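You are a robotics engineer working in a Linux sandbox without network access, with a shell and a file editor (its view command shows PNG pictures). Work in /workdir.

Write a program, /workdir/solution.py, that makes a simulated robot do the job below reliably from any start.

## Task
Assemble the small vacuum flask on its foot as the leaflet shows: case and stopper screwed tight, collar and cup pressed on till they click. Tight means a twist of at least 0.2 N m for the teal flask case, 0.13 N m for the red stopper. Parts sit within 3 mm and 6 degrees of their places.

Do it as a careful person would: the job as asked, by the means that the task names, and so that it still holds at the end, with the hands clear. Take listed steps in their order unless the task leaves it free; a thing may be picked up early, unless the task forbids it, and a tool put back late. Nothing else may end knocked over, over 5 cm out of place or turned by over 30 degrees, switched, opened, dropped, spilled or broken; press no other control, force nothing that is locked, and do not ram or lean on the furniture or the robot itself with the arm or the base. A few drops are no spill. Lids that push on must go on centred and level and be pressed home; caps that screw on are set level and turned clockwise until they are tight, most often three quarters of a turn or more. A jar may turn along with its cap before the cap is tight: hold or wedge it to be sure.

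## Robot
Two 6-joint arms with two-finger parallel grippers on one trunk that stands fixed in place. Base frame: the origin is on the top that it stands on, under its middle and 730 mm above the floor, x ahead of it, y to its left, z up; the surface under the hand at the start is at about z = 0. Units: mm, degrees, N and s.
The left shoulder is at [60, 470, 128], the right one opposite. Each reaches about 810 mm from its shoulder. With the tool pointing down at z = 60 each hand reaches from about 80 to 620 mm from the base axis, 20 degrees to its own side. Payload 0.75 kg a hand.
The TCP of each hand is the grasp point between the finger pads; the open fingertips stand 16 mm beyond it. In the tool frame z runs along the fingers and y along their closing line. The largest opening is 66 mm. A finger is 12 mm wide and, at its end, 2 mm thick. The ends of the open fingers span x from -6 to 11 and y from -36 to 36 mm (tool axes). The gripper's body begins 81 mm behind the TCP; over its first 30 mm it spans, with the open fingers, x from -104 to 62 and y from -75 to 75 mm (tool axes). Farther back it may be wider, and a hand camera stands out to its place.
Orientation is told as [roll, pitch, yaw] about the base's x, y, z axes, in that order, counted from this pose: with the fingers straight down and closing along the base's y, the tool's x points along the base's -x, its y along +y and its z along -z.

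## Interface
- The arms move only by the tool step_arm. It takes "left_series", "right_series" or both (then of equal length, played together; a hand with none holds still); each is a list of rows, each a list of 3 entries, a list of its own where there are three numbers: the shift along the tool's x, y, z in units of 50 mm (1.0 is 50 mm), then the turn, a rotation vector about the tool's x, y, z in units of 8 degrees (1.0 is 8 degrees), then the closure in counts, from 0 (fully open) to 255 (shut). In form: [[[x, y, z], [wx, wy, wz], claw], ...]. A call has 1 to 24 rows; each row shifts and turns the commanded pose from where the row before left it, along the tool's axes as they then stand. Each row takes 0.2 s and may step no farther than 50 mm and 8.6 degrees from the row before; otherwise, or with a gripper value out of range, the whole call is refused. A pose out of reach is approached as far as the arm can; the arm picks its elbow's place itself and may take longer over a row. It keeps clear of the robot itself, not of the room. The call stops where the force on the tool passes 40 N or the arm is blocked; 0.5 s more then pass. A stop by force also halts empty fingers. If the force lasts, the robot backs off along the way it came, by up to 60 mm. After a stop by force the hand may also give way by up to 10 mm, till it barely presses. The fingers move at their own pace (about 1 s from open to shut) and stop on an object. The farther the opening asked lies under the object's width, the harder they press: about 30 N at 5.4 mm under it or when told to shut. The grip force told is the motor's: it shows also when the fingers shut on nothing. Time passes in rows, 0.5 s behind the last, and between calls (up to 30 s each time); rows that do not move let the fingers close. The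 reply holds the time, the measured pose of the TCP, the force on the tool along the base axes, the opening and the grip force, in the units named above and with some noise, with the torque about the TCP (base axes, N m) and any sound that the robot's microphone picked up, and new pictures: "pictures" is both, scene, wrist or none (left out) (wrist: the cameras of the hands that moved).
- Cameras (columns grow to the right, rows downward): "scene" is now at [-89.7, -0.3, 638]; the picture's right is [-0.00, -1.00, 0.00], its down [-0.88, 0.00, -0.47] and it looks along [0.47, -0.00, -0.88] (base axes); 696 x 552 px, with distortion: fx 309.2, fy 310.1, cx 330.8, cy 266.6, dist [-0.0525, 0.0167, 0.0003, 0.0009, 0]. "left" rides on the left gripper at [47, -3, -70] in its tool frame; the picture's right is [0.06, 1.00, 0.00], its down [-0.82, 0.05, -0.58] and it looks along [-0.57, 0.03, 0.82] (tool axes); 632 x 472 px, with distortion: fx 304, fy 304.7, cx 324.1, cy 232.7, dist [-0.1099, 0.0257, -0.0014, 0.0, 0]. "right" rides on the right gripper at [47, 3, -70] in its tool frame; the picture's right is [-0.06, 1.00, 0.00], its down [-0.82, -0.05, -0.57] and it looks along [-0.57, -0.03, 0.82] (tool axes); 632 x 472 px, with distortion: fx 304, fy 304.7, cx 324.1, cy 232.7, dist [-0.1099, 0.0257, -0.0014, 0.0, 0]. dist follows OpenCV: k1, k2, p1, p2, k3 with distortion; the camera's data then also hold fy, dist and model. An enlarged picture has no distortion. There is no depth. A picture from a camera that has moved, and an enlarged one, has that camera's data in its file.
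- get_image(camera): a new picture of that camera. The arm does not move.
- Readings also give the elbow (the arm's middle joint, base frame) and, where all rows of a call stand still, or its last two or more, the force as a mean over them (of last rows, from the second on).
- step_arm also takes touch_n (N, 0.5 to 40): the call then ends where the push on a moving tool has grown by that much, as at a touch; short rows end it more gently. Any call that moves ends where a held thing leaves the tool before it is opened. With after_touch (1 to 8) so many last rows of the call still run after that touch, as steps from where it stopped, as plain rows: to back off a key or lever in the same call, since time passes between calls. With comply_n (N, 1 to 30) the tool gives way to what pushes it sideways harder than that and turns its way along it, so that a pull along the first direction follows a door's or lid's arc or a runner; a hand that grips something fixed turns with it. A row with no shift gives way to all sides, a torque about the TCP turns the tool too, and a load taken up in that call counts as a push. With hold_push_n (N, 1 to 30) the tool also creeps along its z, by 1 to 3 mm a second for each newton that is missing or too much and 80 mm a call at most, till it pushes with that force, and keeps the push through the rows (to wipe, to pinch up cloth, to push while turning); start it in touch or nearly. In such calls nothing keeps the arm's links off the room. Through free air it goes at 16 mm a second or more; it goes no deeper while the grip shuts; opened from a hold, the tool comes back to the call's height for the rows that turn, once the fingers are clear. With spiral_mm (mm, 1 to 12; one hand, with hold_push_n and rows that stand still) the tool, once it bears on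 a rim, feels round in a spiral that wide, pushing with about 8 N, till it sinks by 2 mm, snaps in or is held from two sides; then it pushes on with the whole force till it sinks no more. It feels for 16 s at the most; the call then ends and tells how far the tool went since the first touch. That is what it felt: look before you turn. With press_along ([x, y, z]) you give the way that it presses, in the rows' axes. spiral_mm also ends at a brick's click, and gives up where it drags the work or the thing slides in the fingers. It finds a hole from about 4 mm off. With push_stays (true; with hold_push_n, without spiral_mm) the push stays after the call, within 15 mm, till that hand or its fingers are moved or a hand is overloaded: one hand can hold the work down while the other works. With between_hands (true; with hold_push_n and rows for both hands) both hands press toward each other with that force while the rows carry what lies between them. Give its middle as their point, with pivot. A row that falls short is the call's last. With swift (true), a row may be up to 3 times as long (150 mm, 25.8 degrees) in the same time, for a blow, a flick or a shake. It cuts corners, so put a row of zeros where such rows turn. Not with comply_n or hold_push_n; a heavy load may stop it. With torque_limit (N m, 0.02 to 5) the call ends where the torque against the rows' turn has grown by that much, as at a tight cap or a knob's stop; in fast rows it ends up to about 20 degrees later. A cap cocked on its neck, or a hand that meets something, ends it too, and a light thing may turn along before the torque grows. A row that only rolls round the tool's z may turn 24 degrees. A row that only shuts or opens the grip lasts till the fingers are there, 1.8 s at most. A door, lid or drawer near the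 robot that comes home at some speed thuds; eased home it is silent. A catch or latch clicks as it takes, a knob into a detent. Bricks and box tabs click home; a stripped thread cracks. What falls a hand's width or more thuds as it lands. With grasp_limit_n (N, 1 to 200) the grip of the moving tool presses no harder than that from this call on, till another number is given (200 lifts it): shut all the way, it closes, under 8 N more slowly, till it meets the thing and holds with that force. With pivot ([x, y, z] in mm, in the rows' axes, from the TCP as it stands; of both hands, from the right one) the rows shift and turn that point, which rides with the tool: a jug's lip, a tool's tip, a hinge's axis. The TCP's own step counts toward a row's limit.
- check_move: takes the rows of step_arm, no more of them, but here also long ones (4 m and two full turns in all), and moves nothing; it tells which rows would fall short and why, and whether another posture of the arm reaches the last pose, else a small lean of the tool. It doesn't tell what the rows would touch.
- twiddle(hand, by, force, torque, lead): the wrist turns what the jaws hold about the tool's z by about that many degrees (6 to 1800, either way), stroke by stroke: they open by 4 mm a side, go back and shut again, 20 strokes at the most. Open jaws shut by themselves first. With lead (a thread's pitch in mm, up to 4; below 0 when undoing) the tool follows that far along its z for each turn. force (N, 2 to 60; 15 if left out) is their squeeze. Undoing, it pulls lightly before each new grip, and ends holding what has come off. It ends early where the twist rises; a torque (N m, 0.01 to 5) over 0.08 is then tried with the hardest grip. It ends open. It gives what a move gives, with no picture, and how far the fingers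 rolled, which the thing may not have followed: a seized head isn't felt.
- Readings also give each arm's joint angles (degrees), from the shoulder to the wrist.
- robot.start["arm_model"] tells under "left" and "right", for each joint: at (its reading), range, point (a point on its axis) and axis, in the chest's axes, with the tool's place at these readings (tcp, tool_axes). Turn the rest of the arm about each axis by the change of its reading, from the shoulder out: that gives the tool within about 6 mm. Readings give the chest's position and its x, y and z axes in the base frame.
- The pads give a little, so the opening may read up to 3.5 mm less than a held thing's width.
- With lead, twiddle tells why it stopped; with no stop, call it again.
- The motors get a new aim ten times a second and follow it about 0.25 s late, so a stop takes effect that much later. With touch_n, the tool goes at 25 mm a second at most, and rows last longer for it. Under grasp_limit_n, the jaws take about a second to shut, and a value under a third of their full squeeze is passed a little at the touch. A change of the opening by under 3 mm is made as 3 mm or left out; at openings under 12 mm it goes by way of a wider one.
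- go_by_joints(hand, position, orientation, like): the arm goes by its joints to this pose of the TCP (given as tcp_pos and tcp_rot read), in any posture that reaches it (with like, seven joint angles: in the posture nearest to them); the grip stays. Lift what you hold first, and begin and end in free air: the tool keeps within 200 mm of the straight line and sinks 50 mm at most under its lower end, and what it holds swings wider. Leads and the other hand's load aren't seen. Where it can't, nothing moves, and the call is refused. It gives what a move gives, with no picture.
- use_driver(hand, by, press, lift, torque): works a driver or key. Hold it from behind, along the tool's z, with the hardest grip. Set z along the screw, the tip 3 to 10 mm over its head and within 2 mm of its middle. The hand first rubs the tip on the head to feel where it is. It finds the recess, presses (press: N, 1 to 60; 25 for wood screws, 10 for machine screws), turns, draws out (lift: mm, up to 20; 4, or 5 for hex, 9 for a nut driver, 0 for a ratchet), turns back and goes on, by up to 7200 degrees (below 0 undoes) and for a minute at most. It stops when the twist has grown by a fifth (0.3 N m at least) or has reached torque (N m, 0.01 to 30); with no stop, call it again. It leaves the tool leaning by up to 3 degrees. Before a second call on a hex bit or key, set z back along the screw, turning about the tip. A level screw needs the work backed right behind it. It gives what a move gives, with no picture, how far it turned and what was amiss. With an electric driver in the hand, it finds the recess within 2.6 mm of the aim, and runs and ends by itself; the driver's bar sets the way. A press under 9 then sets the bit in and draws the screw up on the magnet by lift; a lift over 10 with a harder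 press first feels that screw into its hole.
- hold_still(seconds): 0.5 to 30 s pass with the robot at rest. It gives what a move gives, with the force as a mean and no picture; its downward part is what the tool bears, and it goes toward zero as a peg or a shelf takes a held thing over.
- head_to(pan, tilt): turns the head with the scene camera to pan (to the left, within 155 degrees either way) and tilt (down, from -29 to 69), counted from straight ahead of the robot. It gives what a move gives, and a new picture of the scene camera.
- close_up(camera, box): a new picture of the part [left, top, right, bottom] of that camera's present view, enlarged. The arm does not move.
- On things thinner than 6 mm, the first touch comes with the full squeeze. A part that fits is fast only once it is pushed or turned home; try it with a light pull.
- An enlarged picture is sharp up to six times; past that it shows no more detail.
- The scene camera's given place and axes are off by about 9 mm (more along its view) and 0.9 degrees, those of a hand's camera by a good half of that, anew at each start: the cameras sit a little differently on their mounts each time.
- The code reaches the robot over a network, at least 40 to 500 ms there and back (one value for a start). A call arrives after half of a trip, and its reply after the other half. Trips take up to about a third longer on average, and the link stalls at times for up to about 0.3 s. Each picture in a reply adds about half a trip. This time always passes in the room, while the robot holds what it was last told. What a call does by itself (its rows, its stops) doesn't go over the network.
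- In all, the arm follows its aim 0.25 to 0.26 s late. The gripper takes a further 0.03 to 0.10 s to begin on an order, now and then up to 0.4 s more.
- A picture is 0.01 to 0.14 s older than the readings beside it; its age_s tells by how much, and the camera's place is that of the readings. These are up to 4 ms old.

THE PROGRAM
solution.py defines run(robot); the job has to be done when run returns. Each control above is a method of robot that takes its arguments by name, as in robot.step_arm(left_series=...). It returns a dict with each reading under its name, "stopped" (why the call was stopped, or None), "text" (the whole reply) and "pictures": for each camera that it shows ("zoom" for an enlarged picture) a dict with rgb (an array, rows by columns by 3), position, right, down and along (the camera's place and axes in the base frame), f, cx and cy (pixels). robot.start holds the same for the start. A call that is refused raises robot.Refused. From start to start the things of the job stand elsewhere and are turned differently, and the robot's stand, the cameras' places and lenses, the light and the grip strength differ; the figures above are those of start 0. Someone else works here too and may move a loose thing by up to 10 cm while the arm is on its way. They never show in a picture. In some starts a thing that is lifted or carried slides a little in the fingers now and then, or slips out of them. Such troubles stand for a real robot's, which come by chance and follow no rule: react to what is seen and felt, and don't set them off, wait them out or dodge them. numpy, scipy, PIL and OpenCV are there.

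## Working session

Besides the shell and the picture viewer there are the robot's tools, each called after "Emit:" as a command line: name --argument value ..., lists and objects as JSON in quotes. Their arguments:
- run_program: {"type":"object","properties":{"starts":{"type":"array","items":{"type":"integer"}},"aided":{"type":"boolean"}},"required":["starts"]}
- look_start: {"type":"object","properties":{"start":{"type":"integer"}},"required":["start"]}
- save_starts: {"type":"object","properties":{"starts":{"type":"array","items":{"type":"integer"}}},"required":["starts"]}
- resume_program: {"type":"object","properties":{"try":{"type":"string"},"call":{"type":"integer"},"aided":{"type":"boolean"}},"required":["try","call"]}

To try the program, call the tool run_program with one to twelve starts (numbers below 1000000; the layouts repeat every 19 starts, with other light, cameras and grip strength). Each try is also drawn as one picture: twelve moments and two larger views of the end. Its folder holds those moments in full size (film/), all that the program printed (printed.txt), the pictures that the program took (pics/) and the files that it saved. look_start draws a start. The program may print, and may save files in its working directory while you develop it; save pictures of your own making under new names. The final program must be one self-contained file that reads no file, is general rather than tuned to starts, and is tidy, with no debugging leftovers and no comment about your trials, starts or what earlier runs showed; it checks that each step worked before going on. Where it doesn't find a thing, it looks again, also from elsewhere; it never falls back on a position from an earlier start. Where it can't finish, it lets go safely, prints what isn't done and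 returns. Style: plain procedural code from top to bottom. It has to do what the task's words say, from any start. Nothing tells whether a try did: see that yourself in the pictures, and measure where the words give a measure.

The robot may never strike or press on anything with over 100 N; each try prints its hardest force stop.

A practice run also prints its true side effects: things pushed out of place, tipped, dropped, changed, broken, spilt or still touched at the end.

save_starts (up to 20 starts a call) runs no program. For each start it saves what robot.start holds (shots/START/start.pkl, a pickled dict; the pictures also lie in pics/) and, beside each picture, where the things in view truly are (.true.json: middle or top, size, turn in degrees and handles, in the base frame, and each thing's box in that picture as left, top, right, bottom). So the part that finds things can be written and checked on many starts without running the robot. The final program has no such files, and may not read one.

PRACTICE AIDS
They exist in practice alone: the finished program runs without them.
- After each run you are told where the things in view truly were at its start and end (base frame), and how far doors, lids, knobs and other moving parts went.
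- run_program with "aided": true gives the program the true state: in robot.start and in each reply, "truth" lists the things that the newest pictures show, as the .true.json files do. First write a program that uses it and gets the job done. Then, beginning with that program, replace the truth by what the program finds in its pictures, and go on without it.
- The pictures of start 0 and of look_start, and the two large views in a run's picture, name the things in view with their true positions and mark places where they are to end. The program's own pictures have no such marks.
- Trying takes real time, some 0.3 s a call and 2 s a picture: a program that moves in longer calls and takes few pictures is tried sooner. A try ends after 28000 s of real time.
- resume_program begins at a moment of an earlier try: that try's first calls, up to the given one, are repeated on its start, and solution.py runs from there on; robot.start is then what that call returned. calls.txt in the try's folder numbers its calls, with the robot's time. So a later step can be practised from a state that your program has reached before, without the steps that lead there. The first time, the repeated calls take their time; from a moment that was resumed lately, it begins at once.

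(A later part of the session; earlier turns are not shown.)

```bash
cd /workdir && cat src/30_outline.py src/40_find.py
```

```text
# ---------------------------------------------------------------- outlines

# The edges of an open finger that its camera sees, with y counted from the pad.
FINGER_EDGES = np.array([[(8.5, 0, 16), (-1, -0.1, 15.8)], [(-1, -0.1, 15.8), (-11.7, 2.9, -12.6)],
                         [(8.3, 1.9, 17.2), (10.2, 7.85, 5.8)]])


def behind_round(section, points, eye):
    """Which points a solid of revolution hides from the eye, all in the solid's frame."""
    a = np.array(section, float)
    b = np.roll(a, -1, 0)
    px, py, pz = points.T[:, :, None]
    dx, dy, dz = (eye - points).T[:, :, None]
    flat = a[:, 1] == b[:, 1]
    with np.errstate(all="ignore"):
        t = (a[flat, 1] - pz) / dz
        r = np.hypot(px + t * dx, py + t * dy)
        hidden = ((t > 0) & (t < 1) & ((r - a[flat, 0]) * (r - b[flat, 0]) < 0)).any(1)
        a, b = a[~flat], b[~flat]
        taper = (b[:, 0] - a[:, 0]) / (b[:, 1] - a[:, 1])
        r = a[:, 0] + taper * (pz - a[:, 1])
        square, linear = dx * dx + dy * dy - (taper * dz) ** 2, px * dx + py * dy - r * taper * dz
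        root = np.sqrt(linear ** 2 - square * (px * px + py * py - r * r))
        for t in ((-linear - root) / square, (-linear + root) / square):
            z = pz + t * dz
            hidden |= ((t > 0) & (t < 1) & ((z - a[:, 1]) * (z - b[:, 1]) < 0)).any(1)
    return hidden


def behind_boxes(boxes, points, eye):
    """Which points these boxes hide from the eye."""
    t = (boxes - points[:, None, None]) / (eye - points + 1e-9)[:, None, None]
    enter, leave = t.min(2).max(2), t.max(2).min(2)
    return ((enter < leave) & (leave > 0) & (enter < 1)).any(1)


def round_edges(section, eye, spacing):
    """Points and tangents of the rims and silhouettes of a solid of revolution."""
    a = np.array(section, float)
    run = np.roll(a, -1, 0) - a
    normal = run[:, ::-1] * [1, -1] / norm(run, axis=1)[:, None]
    far, facing = np.hypot(eye[0], eye[1]), np.arctan2(eye[1], eye[0])
    rows = []
    for i, (r, z) in enumerate(a):
        if r > 0:
            turn = np.linspace(0, 2 * np.pi, int(2 * np.pi * r / spacing) + 4, endpoint=False)
            below, above = [n[0] * (far * np.cos(turn - facing) - r) + n[1] * (eye[2] - z) > 0
                            for n in (normal[i - 1], normal[i])]
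            sharp = normal[i - 1] @ normal[i] < 0.75
            out = normal[i - 1] + normal[i]
            rows += [(t, r, 0, z, 0, 1, 0, out[0], 0, out[1])
                     for t in turn[(below != above) | (below & sharp)]]
        if normal[i, 0] > 0.05:
            reach = r - normal[i, 1] * (eye[2] - z) / normal[i, 0]
            if abs(reach) < far:
                count = max(1, int(norm(run[i]) / spacing))
                rows += [(facing + side * np.arccos(reach / far), r + u * run[i, 0], 0,
                          z + u * run[i, 1], run[i, 0], 0, run[i, 1], normal[i, 0], 0, normal[i, 1])
                         for side in (-1, 1) for u in (np.arange(count) + 0.5) / count]
    rows = np.array(rows)
    turn = Rotation.from_rotvec(rows[:, :1] * [0, 0, 1])
    points, tangents, outward = (turn.apply(rows[:, k:k + 3]) for k in (1, 4, 7))
    seen = ~behind_round(section, points + 0.15 * outward, eye)
    return points[seen], tangents[seen] / norm(tangents[seen], axis=1)[:, None]


def straight_edges(lines, spacing):
    points, tangents = [], []
    for start, end in lines:
        count = int(norm(end - start) / spacing)
        points += [start + (end - start) * (k + 1) / (count + 1) for k in range(count)]
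        tangents += [(end - start) / norm(end - start)] * count
    return np.array(points), np.array(tangents)


def foot_edges(eye):
    """The level edges of the plate, its clamps and the foot's eight flats, and the boss."""
    corners = np.pi / 8 + np.pi / 4 * np.arange(8)
    loops = [np.c_[35.72 * np.cos(corners), 35.72 * np.sin(corners), np.full(8, z)] for z in (5, 17.3)]
    loops += [np.array([(x0, y0, z), (x1, y0, z), (x1, y1, z), (x0, y1, z)])
              for (x0, y0, low), (x1, y1, high) in PLATE for z in (low, high)]
    points, tangents = straight_edges(
        [line for loop in loops for line in zip(loop, np.roll(loop, -1, 0))], 3)
    sight = (eye - points) / norm(eye - points, axis=1)[:, None]
    seen = ~behind_boxes(PLATE, points + 0.1 * sight, eye)
    seen &= ~behind_round(PROFILE["foot"], points + 0.8 * sight, eye)
    rims, along = round_edges(PROFILE["foot"], eye, 3)
    boss = rims[:, 2] > 26
    return np.r_[points[seen], rims[boss]], np.r_[tangents[seen], along[boss]]


def visible_edges(job, viewer, name, poses=None):
    """The edges of a thing, in its frame, that nothing known hides from a camera."""
    poses = poses or {other: where(job, other) for other in (*HANDS, *job.pose)}
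    eye = (inv(poses[name]) @ poses[viewer])[:3, 3]
    if name in HANDS:
        finger = FINGER_EDGES + [0, job.opening[name] / 2, 0]
        return straight_edges(np.r_[finger, finger * [1, -1, 1]], 0.7)
    if name == "foot":
        points, tangents = foot_edges(eye)
    else:
        points, tangents = round_edges(PROFILE[name], eye, 1.5 if HEIGHT[name] < 100 else 2.5)
    seen = np.ones(len(points), bool)
    for other in poses:
        into = inv(poses[other])
        there, origin = apply(into @ poses[name], points), (into @ poses[viewer])[:3, 3]
        if other in HANDS:
            boxes = hand_boxes(job.opening[other])
            seen &= ~behind_boxes(boxes[:8] if viewer.startswith(other) else boxes, there, origin)
        elif other in PROFILE and other != name:
            seen &= ~behind_round(PROFILE[other], there + 0.3 * (origin - there) / norm(eye), origin)
    return points[seen], tangents[seen]


# ---------------------------------------------------------------- matching outlines to pictures

# The share of an outline that has to meet edges; the liner's mirror shows fewer of its own.
LEAST_SHARE = {"liner": 0.35}


def prepared(picture, viewer):
    """A picture with what the matching needs: even noise, and edge directions."""
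    smooth = cv2.GaussianBlur(16 * np.sqrt(picture["rgb"].astype(np.float32) + 8), (0, 0), 1)
    across, down = (cv2.Sobel(smooth, cv2.CV_32F, *order) / 8 for order in ((1, 0), (0, 1)))
    doubled = np.dstack([(across ** 2 - down ** 2).sum(2), (2 * across * down).sum(2)])
    power = norm(doubled, axis=2)
    grain = max(0.5, np.sqrt(np.median(power)))
    ridges = cv2.GaussianBlur(doubled / (power + 12 * grain ** 2)[..., None], (0, 0), 1.5)
    return dict(picture, viewer=viewer, size=np.array(power.shape[::-1]), smooth=smooth,
                ridges=ridges, grain=grain)


def project(picture, points):
    """The pixels of points that are given in the camera's frame."""
    depth = np.maximum(points[..., 2], 1e-3)
    x, y = points[..., 0] / depth, points[..., 1] / depth
    k1, k2, p1, p2 = picture.get("dist", np.zeros(4))[:4]
    r2 = np.minimum(x * x + y * y, 3)
    swell = 1 + k1 * r2 + k2 * r2 * r2
    x, y = (x * swell + 2 * p1 * x * y + p2 * (r2 + 2 * x * x),
            y * swell + 2 * p2 * x * y + p1 * (r2 + 2 * y * y))
    return np.stack([picture["cx"] + picture["f"] * x,
                     picture["cy"] + picture.get("fy", picture["f"]) * y], -1)


def in_picture(picture, pose, points, margin=5):
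    local = apply(pose, points)
    pixels = project(picture, local)
    inside = (pixels > margin) & (pixels < picture["size"] - margin)
    return inside.all(-1) & (local[..., 2] > 0.5 * norm(local, axis=-1))


def drawn(picture, pose, points, tangents):
    """Pixels and normals of an outline, and how the pixels follow a step of its pose."""
    pixels = project(picture, apply(pose, points))
    by_shift = np.stack([project(picture, apply(pose, points + 0.01 * axis)) - pixels
                         for axis in np.eye(3)], -1) / 0.01
    along = (by_shift @ tangents[..., None])[..., 0]
    normals = along[:, ::-1] * [1, -1] / (norm(along, axis=1)[:, None] + 1e-9)
    by_turn = np.radians(np.cross(points[:, None], by_shift))
    return pixels, normals, np.concatenate([by_shift, by_turn], -1)


def nearest_edges(picture, pixels, normals, reach):
    """How far along each normal the likeliest edge lies, and whether there is one."""
    steps = np.arange(-reach - 2, reach + 3)
    section = 0
    for beside in (-2, 0, 2):
        at = (pixels + beside * normals[:, ::-1] * [1, -1])[:, None]
        at = (at + steps[:, None] * normals[:, None]).astype(np.float32)
        section = section + cv2.remap(picture["smooth"], at, None, cv2.INTER_LINEAR,
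                                      borderMode=cv2.BORDER_REPLICATE) / 3
    rise = norm(section[:, 2:] - section[:, :-2], axis=2) / 2 / picture["grain"]
    inner, steps = rise[:, 1:-1], steps[2:-2]
    peak = (inner >= rise[:, :-2]) & (inner > rise[:, 2:]) & (inner > 1.8)
    worth = peak * np.log1p(inner) * np.exp(-(steps / reach) ** 2)
    best, row = worth.argmax(1), np.arange(len(pixels))
    left, top, right = rise[row, best], rise[row, best + 1], rise[row, best + 2]
    fine = np.clip(0.5 * (left - right) / (left - 2 * top + right - 1e-9), -0.5, 0.5)
    return steps[best] + fine, worth[row, best] > 0


def rough_step(picture, pose, points, tangents, cover):
    """Search the whole range of likely poses for the one whose outline meets most edges."""
    pixels, normals, slope = drawn(picture, pose, points, tangents)
    size, axes = np.linalg.eigh(cover)
    root = axes * np.sqrt(size)
    slide = slope.mean(0) @ root
    warp = (normals[:, None] @ (slope @ root - slide))[:, 0]
    _, spread, ways = np.linalg.svd(warp / np.sqrt(len(points)), full_matrices=False)
    grids = [np.arange(-n, n + 1) * 2.5 / s for s in spread[:2] for n in [min(7, int(s * 1.2 + 0.5))]]
    drift = slide @ slide.T + np.eye(2)
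    reach = int(min(110, 3.5 * np.sqrt(drift.diagonal().max())))
    shifts = np.mgrid[-reach:reach + 1, -reach:reach + 1][::-1].transpose(1, 2, 0)
    unlikely = (shifts @ inv(drift) * shifts).sum(-1)
    first, second = np.pad(picture["ridges"].transpose(2, 0, 1), [(0, 0)] + [(reach, reach)] * 2)
    every = slice(None, None, max(1, len(points) // 120))
    best = -np.inf, pixels
    for amounts in product(*grids):
        trial = nudged(pose, root @ (amounts @ ways[:2]))
        moved, normals, _ = drawn(picture, trial, points, tangents)
        moved += pixels.mean(0) - moved.mean(0)
        corners = np.clip(moved[every].round(), 0, picture["size"] - 1)
        score = np.zeros(unlikely.shape, np.float32)
        for (u, v), (a, b) in zip(corners.astype(int), normals[every].tolist()):
            window = slice(v, v + 2 * reach + 1), slice(u, u + 2 * reach + 1)
            score += (a * a - b * b) * first[window] + 2 * a * b * second[window]
        score = score / len(corners) - 0.004 * (unlikely + np.dot(amounts, amounts))
        if score.max() > best[0]:
            best = score.max(), moved + shifts.reshape(-1, 2)[score.argmax()]
    step = np.zeros(6)
    for _ in range(3):
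        pixels, _, slope = drawn(picture, nudged(pose, step), points, tangents)
        slope = slope.reshape(-1, 6)
        wanted = slope.T @ ((best[1] - pixels).ravel() + slope @ step)
        step = np.linalg.solve(slope.T @ slope + 4 * len(points) * inv(cover) / 10, wanted)
    return step


def match(job, picture, name):
    """Fit a thing's outline to a picture. Gives the share of it that met edges, among others."""
    viewer = picture["viewer"]
    pose, slope = relation(job, viewer, name)
    sight = inv(pose)[:3, 3]
    shape_doubt = np.diag([0.1, 0.1, 0.1, 0.05, 0.05, 0.05]) ** 2
    size_doubt = 0.7 if name in SOFT and job.parent[name] in HANDS else 0.1
    shape_doubt[:3, :3] += np.outer(sight, sight) * (size_doubt / RADIUS.get(name, 20)) ** 2
    before = slope @ job.cover @ slope.T + shape_doubt
    fit = SimpleNamespace(slope=slope, before=before, after=before, step=np.zeros(6),
                          share=0.0, count=0, surprise=0.0, pose=where(job, name))
    poses = {other: where(job, other) for other in (*HANDS, *job.pose)}
    for reach in (None, 4, 3, 3, 2, 2):
        if reach in (None, 4):
            poses[name] = poses[viewer] @ nudged(pose, fit.step)
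            points, tangents = visible_edges(job, viewer, name, poses)
            inside = in_picture(picture, nudged(pose, fit.step), points)
            points, tangents = points[inside], tangents[inside]
            if len(points) < 20:
                return fit
        if reach is None:
            fit.step = rough_step(picture, pose, points, tangents, before)
            continue
        pixels, normals, by_step = drawn(picture, nudged(pose, fit.step), points, tangents)
        rows = (normals[:, None] @ by_step)[:, 0]
        offset, found = nearest_edges(picture, pixels, normals, reach)
        offset += rows @ fit.step
        for _ in range(4):
            miss = offset - rows @ fit.step
            weight = found / (1 + (miss / (0.25 * reach)) ** 2) * 100 / len(points)
            fit.after = inv(rows.T @ (rows * weight[:, None]) + inv(before))
            fit.step = fit.after @ rows.T @ (weight * offset)
    fit.share, fit.count = np.mean(found & (abs(miss) < 1)), len(points)
    fit.surprise = np.sqrt(fit.step @ inv(before) @ fit.step)
    fit.pose = poses[viewer] @ nudged(pose, fit.step)
    return fit


def measure(job, picture, name):
    """Match a thing and, where the match is good and believable, take it into the estimate."""
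    fit = match(job, picture, name)
    good = fit.share >= LEAST_SHARE.get(name, 0.5) and fit.surprise < 6
    if good:
        absorb(job, fit)
    return good


def track(job, picture, name, doubt, about=None):
    """Measure a thing that may have shifted by this much, if a shift explains the picture better."""
    trial = imagined(job)
    loosen(trial, name, doubt, about)
    if match(trial, picture, name).share > match(job, picture, name).share + 0.05:
        if not measure(trial, picture, name):
            return False
        vars(job).update(vars(trial))
        return True
    return measure(job, picture, name)


# ---------------------------------------------------------------- finding things on the table

# Colours as ranges of log(red / green), log(blue / green) and log(green), less the table's.
COLOUR = {
    "case": [(-2, -0.25), (-1, 1), (-1, 2)],
    "foot": [(-2, -0.25), (-1, 1), (-1, 2)],
    "stand": [(-0.25, -0.05), (-0.2, 0.16), (-1.5, 1)],
    "cup": [(-0.27, -0.04), (-0.3, 0.35), (-0.7, 2)],
    "liner": [(-2, -0.06), (-1, 1), (-2, 2)],
    "collar": [(-0.27, -0.04), (-0.3, 0.3), (-0.3, 2)],
    "seal": [(-0.27, -0.05), (0.07, 0.4), (-0.2, 2)],
    "cushion": [(-0.3, -0.06), (0.05, 0.4), (-3, -0.05)],
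    "ring": [(0.15, 3), (-3, -0.15), (-2, 2)],
    "stopper": [(0.2, 3), (-0.15, 1), (-2, 2)],
}
WORK_AREA = np.array([(-70, -560), (560, 560)])

# The leaflet's sloping face, from the middle of its lower edge.
LEAFLET = np.array([(0, -210, 0), (0, 210, 0), (96, 210, 265), (96, -210, 265)])


def table_grid(spacing):
    (x0, y0), (x1, y1) = WORK_AREA
    return np.mgrid[x0:x1:spacing, y0:y1:spacing, 0:1].reshape(3, -1).T.astype(float)


def sample(job, picture, values, points):
    """A map's values where these points of the room lie in the picture, 0.4 outside it."""
    local = apply(inv(where(job, picture["viewer"])), points)
    pixels = project(picture, local).reshape(-1, 2).round().astype(int)
    kept = np.clip(pixels, 0, np.array(values.shape[1::-1]) - 1)
    found = values[kept[:, 1], kept[:, 0]].astype(np.float32)
    found[(kept != pixels).any(1)] = 0.4
    return found.reshape(points.shape[:-1] + values.shape[2:])


def tints(job, picture):
    """Each pixel's colour relative to the table's."""
    red, green, blue = np.log(cv2.GaussianBlur(picture["rgb"], (0, 0), 1) + np.float32(6)).T
    tint = np.array([red - green, blue - green, green]).T
    spots = table_grid(15)
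    spots = spots[in_picture(picture, inv(where(job, picture["viewer"])), spots)]
    table = sample(job, picture, tint, spots)
    return tint - np.median(table[table[:, 0] >= np.median(table[:, 0])], axis=0)


def solid_points(name):
    """Points spread through a round thing's material."""
    section = np.array(PROFILE[name], np.float32)
    step = max(2, HEIGHT[name] / 16)
    inside = [(r, z) for r in np.arange(1, RADIUS[name] * (0.8 if name == "liner" else 1), 1.5)
              for z in np.arange(step / 2, HEIGHT[name], step)
              if cv2.pointPolygonTest(section, (r, z), False) > 0]
    r, z = np.array(inside)[np.linspace(0, len(inside) - 1, 90).astype(int)].T
    turn = 2.4 * np.arange(len(r))
    return np.c_[r * np.cos(turn), r * np.sin(turn), z]


def hull_points(name):
    turn = np.linspace(0, 2 * np.pi, 16, endpoint=False)
    return np.array([(r * np.cos(t), r * np.sin(t), z) for r, z in PROFILE[name] for t in turn])


def blot(job, picture, mask, points):
    """Mark the convex area that these points of the room cover in the picture."""
    local = apply(inv(where(job, picture["viewer"])), points)
    local = local[local[:, 2] > 0.3 * norm(local, axis=1)]
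    if len(local) > 2:
        cv2.fillConvexPoly(mask, cv2.convexHull(project(picture, local).astype(np.int32)), 1)


def find_leaflet(job, picture, tint):
    """The leaflet's lower edge is where the wood ends along a line of its length."""
    pale = tint[..., 0] < -0.08
    along = np.linspace(-205, 205, 21)
    inside = np.array([(x, y, 0) for x in (4, 12) for y in along])
    outside = np.array([(-5, y, 0) for y in along] + [(5, y, 0) for y in (-230, -220, 220, 230)])
    places = np.mgrid[330:640:3, -300:300:10, 0:1].reshape(3, -1).T
    best = 0.4, None
    for turn in np.arange(-12, 13, 1.5):
        pose = frame(turn=(0, 0, turn))
        within, around = (sample(job, picture, pale, places[:, None] + apply(pose, points)).mean(1)
                          for points in (inside, outside))
        if (within - around).max() > best[0]:
            best = (within - around).max(), frame(places[(within - around).argmax()]) @ pose
    return best[1]


def resting_poses(name, fallen):
    """How a thing is laid out, or else each other way in which it can rest; centred on 0."""
    usual = 90 if name in ("liner", "case") else 0
    hull = cv2.convexHull(np.float32(PROFILE[name] + [(-r, z) for r, z in PROFILE[name]]))[:, 0]
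    poses = []
    for start, end in zip(hull, np.roll(hull, -1, 0)):
        tilt = np.degrees(np.arctan2(end[1] - start[1], end[0] - start[0]))
        if tilt >= 0 and norm(end - start) > 12 and (abs(tilt - usual) > 1) == fallen:
            pose = frame(turn=(0, tilt, 0)) @ frame((0, 0, -HEIGHT[name] / 2))
            poses.append(lifted(pose, -apply(pose, (start[0], 0, start[1]))[2]))
    return [np.eye(4)] if name == "foot" else poses


def likely_poses(job, picture, coloured, name, rest):
    """The few poses in which a thing best fills a patch of its colour."""
    inside = apply(rest, solid_points(name))
    hull = apply(rest, hull_points(name))
    ways = np.array([(np.cos(t), np.sin(t), 0) for t in np.arange(20) * np.pi / 10])
    high = hull[:, 2].max()
    outside = hull[(hull @ ways.T).argmax(0)] * [1, 1, 0] + ways * (high / 2 + 4) + [0, 0, high / 2]
    places = table_grid(4)
    near = inside[norm(inside[:, :2], axis=1).argsort()[:40:4]]
    places = places[sample(job, picture, coloured, places[:, None] + near).mean(1) > 0.45]
    scored = []
    for turn in [0] if abs(rest[2, 2]) > 0.99 else range(0, 360, 10):
        pose = frame(turn=(0, 0, turn))
        within, around = (sample(job, picture, coloured, places[:, None] + apply(pose, points)).mean(1)
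                          for points in (inside, outside))
        score = within - 0.5 * around
        scored += [(score[i], frame(places[i]) @ pose @ rest) for i in score.argsort()[-60:]]
    chosen = []
    for score, pose in sorted(scored, key=lambda entry: -entry[0]):
        if score > 0.4 and len(chosen) < 5 and not any(
                norm(middle(name, pose) - middle(name, other)) < 20
                and angle(pose[:3, 2], other[:3, 2]) < 25 for _, other in chosen):
            chosen.append((score, pose))
    return chosen


def find(job, picture, tint, taken, name, fallen):
    """Search a whole picture for a thing by colour and outline, and note where it is."""
    low, high = np.array(COLOUR[name]).T
    coloured = np.where(taken, np.float32(0.3), ((tint > low) & (tint < high)).all(-1))
    best = 0, None
    for rest in resting_poses(name, fallen):
        for score, pose in likely_poses(job, picture, coloured, name, rest):
            trial = imagined(job)
            put_on_table(trial, name, pose, 6, 1 if name == "foot" else 5)
            fit = match(trial, picture, name)
            if fit.share > LEAST_SHARE.get(name, 0.55) and fit.share + score > best[0]:
                absorb(trial, fit)
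                best = fit.share + score, trial
    if best[1] is not None:
        vars(job).update(vars(best[1]))
    return best[1] is not None


def search(job, picture, names):
    """Find these things in a picture, the large ones first."""
    tint = tints(job, picture)
    taken = np.zeros(tint.shape[:2], np.uint8)
    if job.leaflet is None:
        job.leaflet = find_leaflet(job, picture, tint)
    if job.leaflet is not None:
        blot(job, picture, taken, apply(job.leaflet, LEAFLET))
    for start, end, radius in TRUNK:
        blot(job, picture, taken, np.array([
            np.add(point, (radius * np.cos(t), radius * np.sin(t), 0))
            for point in (start, end) for t in range(19)]))
    for name in sorted(COLOUR, key=lambda name: name in names):
        found = name not in names or find(job, picture, tint, taken, name, False)
        if (found or name in PARTS and find(job, picture, tint, taken, name, True)) and name in job.pose:
            shape = hull_points(name)
            if name == "foot":
                shape = np.r_[shape, list(product(*PLATE[0].T))]
            blot(job, picture, taken, apply(where(job, name), shape))
```

```bash
cd /workdir && cat src/50_motion.py src/60_plan.py
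```

```text
# ---------------------------------------------------------------- moving

def require(condition, trouble):
    """Break off the present attempt where something has not worked."""
    if not condition:
        raise RuntimeError(trouble)


def act(job, control, **arguments):
    """Call one of the robot's controls, take in its readings and see that nothing was lost."""
    reply = getattr(job.robot, control)(**arguments)
    take_readings(job, reply)
    job.heard += reply.get("heard") or ""
    for hand in HANDS:
        part = load_of(job, hand)
        if part and (job.opening[hand] < job.held_width - 5 or "left the tool" in str(reply["stopped"])):
            forget(job, part)
            job.aim[hand] = None
            raise RuntimeError(f"the {part} slipped out of the fingers")
    return reply


def photograph(job, hand):
    still = {hand + "_series": [[[0, 0, 0], [0, 0, 0], job.claw[hand]]]}
    reply = act(job, "step_arm", pictures="wrist", **still)
    return prepared(reply["pictures"][hand], hand + " camera")


def enlarged(job, camera, box):
    return job.robot.close_up(camera=camera, box=[int(edge) for edge in box])["pictures"]["zoom"]


def joint_lag(hand, joints):
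    """How far the joints sag from their aim, and how far friction holds them to either side."""
    loads = joint_loads(hand, joints)
    return (loads * [0, 0.63, 0.35, 0.5, 0.5, 0],
            np.array([0.13, 0.05, 0.05, 0.2, 0.22, 0.22]) + abs(loads) * [0, 0.42, 0.33, 0, 0, 0])


def take_aim(job, hand):
    """Give the arm a known aim again, just where it stands."""
    joints = job.joints[hand] - joint_lag(hand, job.joints[hand])[0]
    tool = link_poses(hand, joints)[6]
    with warnings.catch_warnings():
        warnings.simplefilter("ignore")
        turn = Rotation.from_matrix((tool @ inv(DOWN))[:3, :3]).as_euler("xyz", degrees=True)
    act(job, "go_by_joints", hand=hand, position=tool[:3, 3].tolist(), orientation=turn.tolist(),
        like=np.insert(joints, 2, 0).tolist())
    job.aim[hand] = tool


def send_rows(job, hand, steps, **options):
    """Send shifts and turns of the aim."""
    for first in range(0, len(steps), 24):
        chunk = steps[first:first + 24]
        rows = [[(step[:3] / 50).tolist(), (step[3:] / 8).tolist(), job.claw[hand]] for step in chunk]
        reply = act(job, "step_arm", **{hand + "_series": rows}, **options)
        feeling = "hold_push_n" in options or "torque_limit" in options
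        if reply["stopped"] or feeling:
            job.aim[hand] = None
        require(feeling or not reply["stopped"], f"the {hand} arm was stopped: {reply['stopped']}")
        if job.aim[hand] is not None:
            for step in chunk:
                job.aim[hand] = nudged(job.aim[hand], step)


def follow(job, hand, path):
    """Lead the joints through these readings, aiming off by their sag and friction."""
    joints = job.joints[hand]
    sag, friction = joint_lag(hand, joints)
    aim = job.aim[hand]
    if aim is None:
        aim = link_poses(hand, joints - sag)[6]
    ahead = joints_for(hand, aim) - joints + sag
    pull = np.clip(ahead / friction, -1, 1)
    rest = ahead - pull * friction
    steps = []
    for target in path:
        pull = np.clip(pull + (target - joints) / 0.15, -1, 1)
        rest = rest * np.exp(-norm(target - joints) / 40)
        joints = target
        sag, friction = joint_lag(hand, joints)
        new_aim = link_poses(hand, joints - sag + pull * friction + rest)[6]
        whole = gap(aim, new_aim)
        count = int(max(norm(whole[:3]) / 40, norm(whole[3:]) / 8.3)) + 1
        between = [nudged(aim, whole * k / count) for k in range(count + 1)]
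        steps += [gap(a, b) for a, b in zip(between, between[1:])]
        aim = new_aim
    send_rows(job, hand, steps)


def slide_to(job, hand, goal, pace=10):
    """Move the tool in a straight line, by so many mm a row."""
    start = where(job, hand)
    whole = gap(start, goal)
    count = int(max(norm(whole[:3]) / pace, norm(whole[3:]) / 6)) + 1
    follow(job, hand, [reading_for(job, hand, nudged(start, whole * (k + 1) / count))
                       for k in range(count)])


def settle(job, hand, goal, point=(0, 0, 0), within=1.5):
    """Bring the tool to a pose, till a point that rides with it is where it should be."""
    for _ in range(6):
        slide_to(job, hand, goal)
        if norm(apply(where(job, hand), point) - apply(goal, point)) < within:
            break


def centre(job, hand, point, target, within):
    """Bring a point of the tool over a target by the wrist alone, whose joints stick least."""
    for _ in range(12):
        joints, place = job.joints[hand], apply(where(job, hand), point)
        miss = (target - place)[:2]
        if norm(miss) < within:
            break
        wrist = np.eye(6)[3:]
        slope = np.array([apply(tool_at(job, hand, joints + turn), point) - place for turn in wrist])
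        turns = slope[:, :2] @ np.linalg.solve(slope[:, :2].T @ slope[:, :2] + np.eye(2), miss)
        follow(job, hand, [joints + turns @ wrist])


def push(job, hand):
    """How hard the tool is pushed upward."""
    return job.reply[hand + "_ft_force"][2]


def sink(job, hand, depth):
    """Move straight down from where the tool is, so that no joint turns back."""
    slide_to(job, hand, lifted(where(job, hand), -depth), 6)


def joint_path(hand, start, goal, pace):
    """Evenly spaced joint readings from one posture to another."""
    tools = [link_poses(hand, joints)[6] for joints in np.linspace(start, goal, 7)]
    steps = [gap(a, b) for a, b in zip(tools, tools[1:])]
    count = int(6 * max(max(norm(s[:3]) / pace, norm(s[3:]) / 7.5) for s in steps)) + 1
    return list(np.linspace(start, goal, count + 1)[1:])


def set_jaws(job, hand, opening, **options):
    job.claw[hand] = int(np.clip(255 * (1 - opening / 66), 0, 255))
    send_rows(job, hand, [np.zeros(6)] * 2, **options)


# ---------------------------------------------------------------- keeping clear

@lru_cache(maxsize=None)
def hand_points(opening):
    """Points on the gripper's faces in the tool frame, and which are on the fingers' ends."""
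    sections = np.vstack([np.linspace(a, b, 3, endpoint=False) for a, b in zip(FINGER, FINGER[1:])])
    points = [(x, side * (opening / 2 + y), z) for z, x0, x1, thick in sections
              for x in (x0, (x0 + x1) / 2, x1) for y in (0, thick) for side in (-1, 1)]
    for low, high in PALM:
        grid = product(*(np.linspace(a, b, int((b - a) / 22) + 2) for a, b in zip(low, high)))
        points += [point for point in grid if ((point == low) | (point == high)).any()]
    return np.array(points), np.array(points)[:, 2] > -60


def cylinder(start, end, radius):
    axis = np.subtract(end, start)
    pose = frame(start)
    pose[:3, :3] = Rotation.align_vectors([axis], [(0, 0, 1)])[0].as_matrix()
    return inv(pose), radius, norm(axis)


def surroundings(job, hand, touched=()):
    """What a hand has to keep clear of, as cylinders; its finger ends may meet `touched`."""
    other = where(job, HANDS[hand == "left"])
    solids = [(*cylinder(*piece), np.inf, False) for piece in TRUNK]
    solids.append((*cylinder(other[:3, 3], apply(other, (0, 0, -240)), 110), np.inf, False))
    load = np.zeros((0, 3))
    for name in PROFILE:
        if name in job.pose and job.parent[name] == hand:
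            load = apply(job.pose[name], hull_points(name))
        elif name in job.pose:
            pose = where(job, name)
            solids.append((inv(pose), RADIUS[name], HEIGHT[name], np.inf, name in touched))
            if name == "foot":
                solids.append((inv(pose), 46, 15, np.inf, False))
            if name == "case":
                top = 135 if pose[2, 2] > 0.9 else 25
                solids.append((inv(pose @ frame((0, 0, 52))), 53, 80, pose[2, 3] + top, name in touched))
    into, radius, length, top, allowed = map(np.array, zip(*solids))
    return SimpleNamespace(into=into, radius=radius[:, None], length=length[:, None],
                           top=top[:, None], allowed=allowed, load=load, leaflet=job.leaflet,
                           plate=where(job, "foot") if "foot" in job.pose else None,
                           opening=round(job.opening[hand]))


def clearance(hand, joints, room):
    """The least distance of an arm and its load from the surroundings."""
    links = link_poses(hand, joints)
    local, ends = hand_points(room.opening)
    forearm = apply(links[2], [(x, 0, 0) for x in range(0, 301, 50)])
    points = np.r_[apply(links[6], np.r_[local, room.load]), forearm]
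    ends = np.r_[ends, np.ones(len(room.load), bool), np.zeros(len(forearm), bool)]
    x, y, z = (room.into[:, :3, :3] @ points.T + room.into[:, :3, 3:]).transpose(1, 0, 2)
    beside, beyond = np.sqrt(x * x + y * y) - room.radius, abs(z - room.length / 2) - room.length / 2
    away = np.maximum(np.maximum(beside, beyond), points[:, 2] - room.top)
    away[np.ix_(room.allowed, ends)] = np.inf
    away = np.minimum(away.min(0), points[:, 2] + 4 * ends)
    if room.plate is not None:
        away = np.minimum(away, (abs(apply(inv(room.plate), points)) - PLATE[0, 1]).max(1))
    if room.leaflet is not None:
        x, y, z = apply(inv(room.leaflet), points).T
        _, half, high = LEAFLET[2]
        away = np.minimum(away, np.max([0.34 * z - 0.94 * x, abs(y) - half, z - high], 0))
    away[-len(forearm):] -= 35
    return away.min()


def awkwardness(job, hand, tool, room, least=3):
    """How unfit a pose of the tool is: near to things or joint limits. Infinite if impossible."""
    joints = joints_for(hand, tool)
    if (joints < JOINT_LOW - 5).any() or (joints > JOINT_HIGH + 5).any():
        return np.inf
    reading = reading_for(job, hand, tool)
    spare = np.minimum(reading - JOINT_LOW, JOINT_HIGH - reading)
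    if spare.min() < 0:
        return np.inf
    free = clearance(hand, joints, room)
    if free < least:
        return np.inf
    return (3 * np.exp(-free / 8) + np.exp(-spare / [3, 5, 10, 10, 12, 8]).sum()
            + (abs(joints[3]) + abs(joints[5])) / 600)


def travel(job, hand, tool):
    """Bring the tool to a pose through free air, by the shortest of a few ways that is clear."""
    if job.aim[hand] is None:
        take_aim(job, hand)
    room = surroundings(job, hand)
    start, goal = job.joints[hand], reading_for(job, hand, tool)
    stations = [start, goal]
    for pose, up, back in product((where(job, hand), tool), (50, 120, 200, 280), (0, 100, 200)):
        home = (SHOULDER[hand] + [100, 0, 0] - pose[:3, 3]) * [1, 1, 0]
        joints = reading_for(job, hand, frame(home / norm(home) * back + [0, 0, up]) @ pose)
        if (joints > JOINT_LOW).all() and (joints < JOINT_HIGH).all():
            stations.append(joints)
    places = [link_poses(hand, joints)[6][:3, 3] for joints in stations]

    def free(joints):
        return clearance(hand, joints + joint_errors(hand, joints, job.errors[hand]), room)

    at_ends = [free(start), free(goal)]

    @lru_cache(maxsize=None)
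    def lack(a, b):
        worst = 0
        for joints in joint_path(hand, stations[a], stations[b], 30):
            place = link_poses(hand, joints)[6][:3, 3]
            wanted = min(30, *(at_ends[k] - 3 + 0.15 * norm(place - places[k]) for k in (0, 1)))
            worst = max(worst, wanted - free(joints))
            if worst > 15:
                break
        return worst

    vias = range(2, len(stations))
    ways = [(0, 1)] + [(0, a, 1) for a in vias] + [(0, a, b, 1) for a in vias for b in vias if a < b]
    ways.sort(key=lambda way: sum(norm(places[a] - places[b]) + 30 for a, b in zip(way, way[1:])))
    for allowed in (0, 10):
        for way in ways:
            if all(lack(a, b) <= allowed for a, b in zip(way, way[1:])):
                follow(job, hand, [joints for a, b in zip(way, way[1:])
                                   for joints in joint_path(hand, stations[a], stations[b], 35)])
                return
    raise RuntimeError(f"no way is clear for the {hand} arm")


def park(job, hand):
    """Raise a hand in front of its own shoulder, out of the scene camera's way."""
    tool = frame((250, SHOULDER[hand][1], 280)) @ DOWN
    if norm(gap(where(job, hand), tool)) > 15:
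        travel(job, hand, tool)


# ---------------------------------------------------------------- choosing grasps

# Where a part may be taken, best first: the height of the pads on it, the lowest that the
# fingertips may reach, the width between the pads, and how far beside the axis they close.
# The seal would squash, so it is taken by its wall.
HOLDS = {"cushion": [(15, 12, 40, 0)], "ring": [(6, 2, 51, 0)],
         "seal": [(9.5, 3.5, 9, 14.5), (9.5, 3.5, 9, -14.5)],
         "collar": [(19, 12.5, 49, 0)], "stopper": [(22, 14.5, 37, 0)], "cup": [(33, 18, 59, 0)],
         "liner": [(105, 0, 47, 0), (116, 0, 47, 0), (88, 0, 47, 0), (141, 130, 29.5, 0)],
         "case": [(142, 0, 59, 0), (167, 158, 45, 0)]}
SQUEEZE = {"cushion": 4, "liner": 25, "ring": 10, "seal": 10, "case": 200, "collar": 15,
           "stopper": 15, "cup": 15}
PAD = np.array([3.3, 0, 16])

# For each part: what it goes on, its height on that when it is home, and how much higher it
# is when it rests there loosely and when the two first meet.
SEAT = {"cushion": ("foot", 17.3, 0, 9.3), "liner": ("cushion", 5.5, 0, 13.5),
        "ring": ("liner", 122.5, 0, 28.5), "seal": ("liner", 143, 0, 8),
        "case": ("foot", 18, 8, 160), "collar": ("case", 165, 1.3, 11),
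        "stopper": ("collar", 6.5, 10, 14.5), "cup": ("collar", -17, 1.5, 53)}


def seat_of(job, part):
    """Where a part belongs: upright, and centred on what it goes on."""
    under, home, _, _ = SEAT[part]
    pose = where(job, under)
    x, y, _ = apply(pose, (0, 0, HEIGHT[under]))
    return frame((x, y, pose[2, 3] + home))


def grasps_for(part, fallen):
    """The ways to take a part, each with the tool's pose in the part's frame."""
    if HEIGHT[part] > 100:
        tilts = (-70, -50, -60, -80, -90, -100, -30, 0, 60, 70, 80, 90)
    else:
        tilts = (10, 0, *(side * tilt for tilt in range(20, 101 if fallen else 51, 10) for side in (1, -1)))
    for (rank, hold), tight, tilt in product(enumerate(HOLDS[part]), (0, 1), tilts):
        height, lowest, width, beside = hold
        drop, lean = np.cos(np.radians(tilt)), abs(np.sin(np.radians(tilt)))
        beyond = min(6 if tight else 14, (height - lowest - 5 * lean) / max(drop, 0.1))
        tool = frame((0, beside, height)) @ leaning(tilt) @ frame((0, 0, beyond) - PAD)
        yield SimpleNamespace(part=part, tool=tool, width=width, tilt=tilt,
                              opening=min(66, round(width) + (10 if tight else 18)),
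                              cost=abs(tilt - tilts[0]) / 60 + 0.7 * rank + 1.5 * tight)


def spun(pose, turn):
    return pose @ frame(turn=(0, 0, turn))


def backed(tool, distance):
    return tool @ frame((0, 0, -distance))


def stand_off(part):
    """How far behind a grasp the hand stops to look."""
    return 90 if HEIGHT[part] > 100 else HEIGHT[part] - HOLDS[part][0][1] + 35


def on_stack(job, part, pose):
    return norm((pose - seat_of(job, part))[:2, 3]) < 15 and pose[2, 3] > 12


def rise(job, part, pose):
    """How far a part has to be lifted from a pose to be free."""
    if on_stack(job, part, pose):
        return max(10, seat_of(job, part)[2, 3] + SEAT[part][3] + 15 - pose[2, 3])
    return 35


def room_at(job, hand, part, pose):
    """The surroundings of an empty hand that works on a part in this pose."""
    trial = imagined(job)
    put(trial, part, None, pose, np.zeros(6))
    return surroundings(trial, hand, [part, "foot", *job.done] if on_stack(job, part, pose) else [part])


def best_turn(job, hand, pose, grip, room, back, up):
    """The least awkward turn of a grip about a part's axis, allowing for drawing back and lifting."""
    best = np.inf, None
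    for turn in range(0, 360, 10):
        tool, cost = spun(pose, turn) @ grip, 0
        if abs(pose[2, 2]) < 0.9:
            cost = 4 * abs(tool[2, 1]) if tool[2, 2] < -0.4 else np.inf
        for other in (tool, backed(tool, back), lifted(tool, up)):
            if cost < best[0]:
                cost += awkwardness(job, hand, other, room) / 2
        if cost < best[0]:
            best = cost, turn
    return best


def ways_to_take(job, part):
    """The grasps, with hand and turn, that reach a part where it rests; the best first."""
    pose, ways = where(job, part), []
    for hand in HANDS:
        room = room_at(job, hand, part, pose)
        for grasp in grasps_for(part, pose[2, 2] < 0.9):
            room.opening = grasp.opening
            cost, turn = best_turn(job, hand, pose, grasp.tool, room, stand_off(part), rise(job, part, pose))
            if turn is not None:
                grasp.hand, grasp.turn = hand, turn
                grasp.cost += cost + sum((part, hand) == (name, used) and abs(tilt - grasp.tilt) < 15
                                         for name, used, tilt in job.failed)
                ways.append(grasp)
    return sorted(ways, key=lambda grasp: grasp.cost)


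def best_way(job, part, ways, goal):
    """The one of these grasps by which a part is best set down at the goal, if any."""
    rooms = {hand: room_at(job, hand, part, goal) for hand in HANDS}
    best = np.inf, None
    for grasp in ways:
        if grasp.cost < best[0]:
            rooms[grasp.hand].opening = grasp.opening
            cost, _ = best_turn(job, grasp.hand, goal, grasp.tool, rooms[grasp.hand], 45, rise(job, part, goal))
            if grasp.cost + cost < best[0]:
                best = grasp.cost + cost, grasp
    return best[1]


def spare_places(job, part):
    """Poses in which a part can be laid out with room around it, those in easy reach first."""
    rest = resting_poses(part, False)[0]
    others = [apply(where(job, name), solid_points(name))
              for name in PROFILE if name in job.pose and name != part]
    others = np.vstack(others + [apply(where(job, "foot"), list(product(*PLATE[0].T)))])
    side = np.sign(where(job, part)[1, 3])
    places = sorted(product(range(180, 421, 40), range(-360, 361, 40), [0]),
                    key=lambda place: norm(np.subtract(place, (300, 220 * side, 0))))
    for place, turn in product(places, range(0, 360, 45) if HEIGHT[part] > 100 else [0]):
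        pose = frame(place, (0, 0, turn)) @ rest
        apart = apply(pose, solid_points(part))[:, None, :2] - others[:, :2]
        if norm(apart, axis=2).min() > 50:
            yield pose


def serves(job, part, place):
    """Whether a part that was laid out there could be brought to its seat."""
    trial = imagined(job)
    put(trial, part, None, place, np.zeros(6))
    return best_way(trial, part, ways_to_take(trial, part), seat_of(job, part)) is not None


def plan_move(job, part):
    """A grasp and a goal for a part: its seat, or else a place from which that can be reached."""
    ways = ways_to_take(job, part)
    require(ways, f"neither hand can take the {part} where it lies")
    grasp = best_way(job, part, ways, seat_of(job, part))
    if grasp:
        return grasp, None
    for place in islice(spare_places(job, part), 60):
        grasp = best_way(job, part, ways[:40], place)
        if grasp and serves(job, part, place):
            return grasp, place
    raise RuntimeError(f"the {part} can't be brought to its seat from how it lies")


def from_above(job, part, depth, opening):
    """A grasp straight down a part's axis, with the fingertips this far below its top."""
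    pose = where(job, part)
    tool = frame((0, 0, HEIGHT[part] - depth)) @ DOWN @ frame((0, 0, -PAD[2]))
    turns = {hand: best_turn(job, hand, pose, tool, room_at(job, hand, part, pose), 50, 0)
             for hand in HANDS}
    hand = min(HANDS, key=lambda hand: turns[hand][0])
    cost, turn = turns[hand]
    require(cost < np.inf, f"neither hand reaches the {part} from above")
    return SimpleNamespace(part=part, tool=tool, tilt=0, opening=opening, hand=hand, turn=turn)
```

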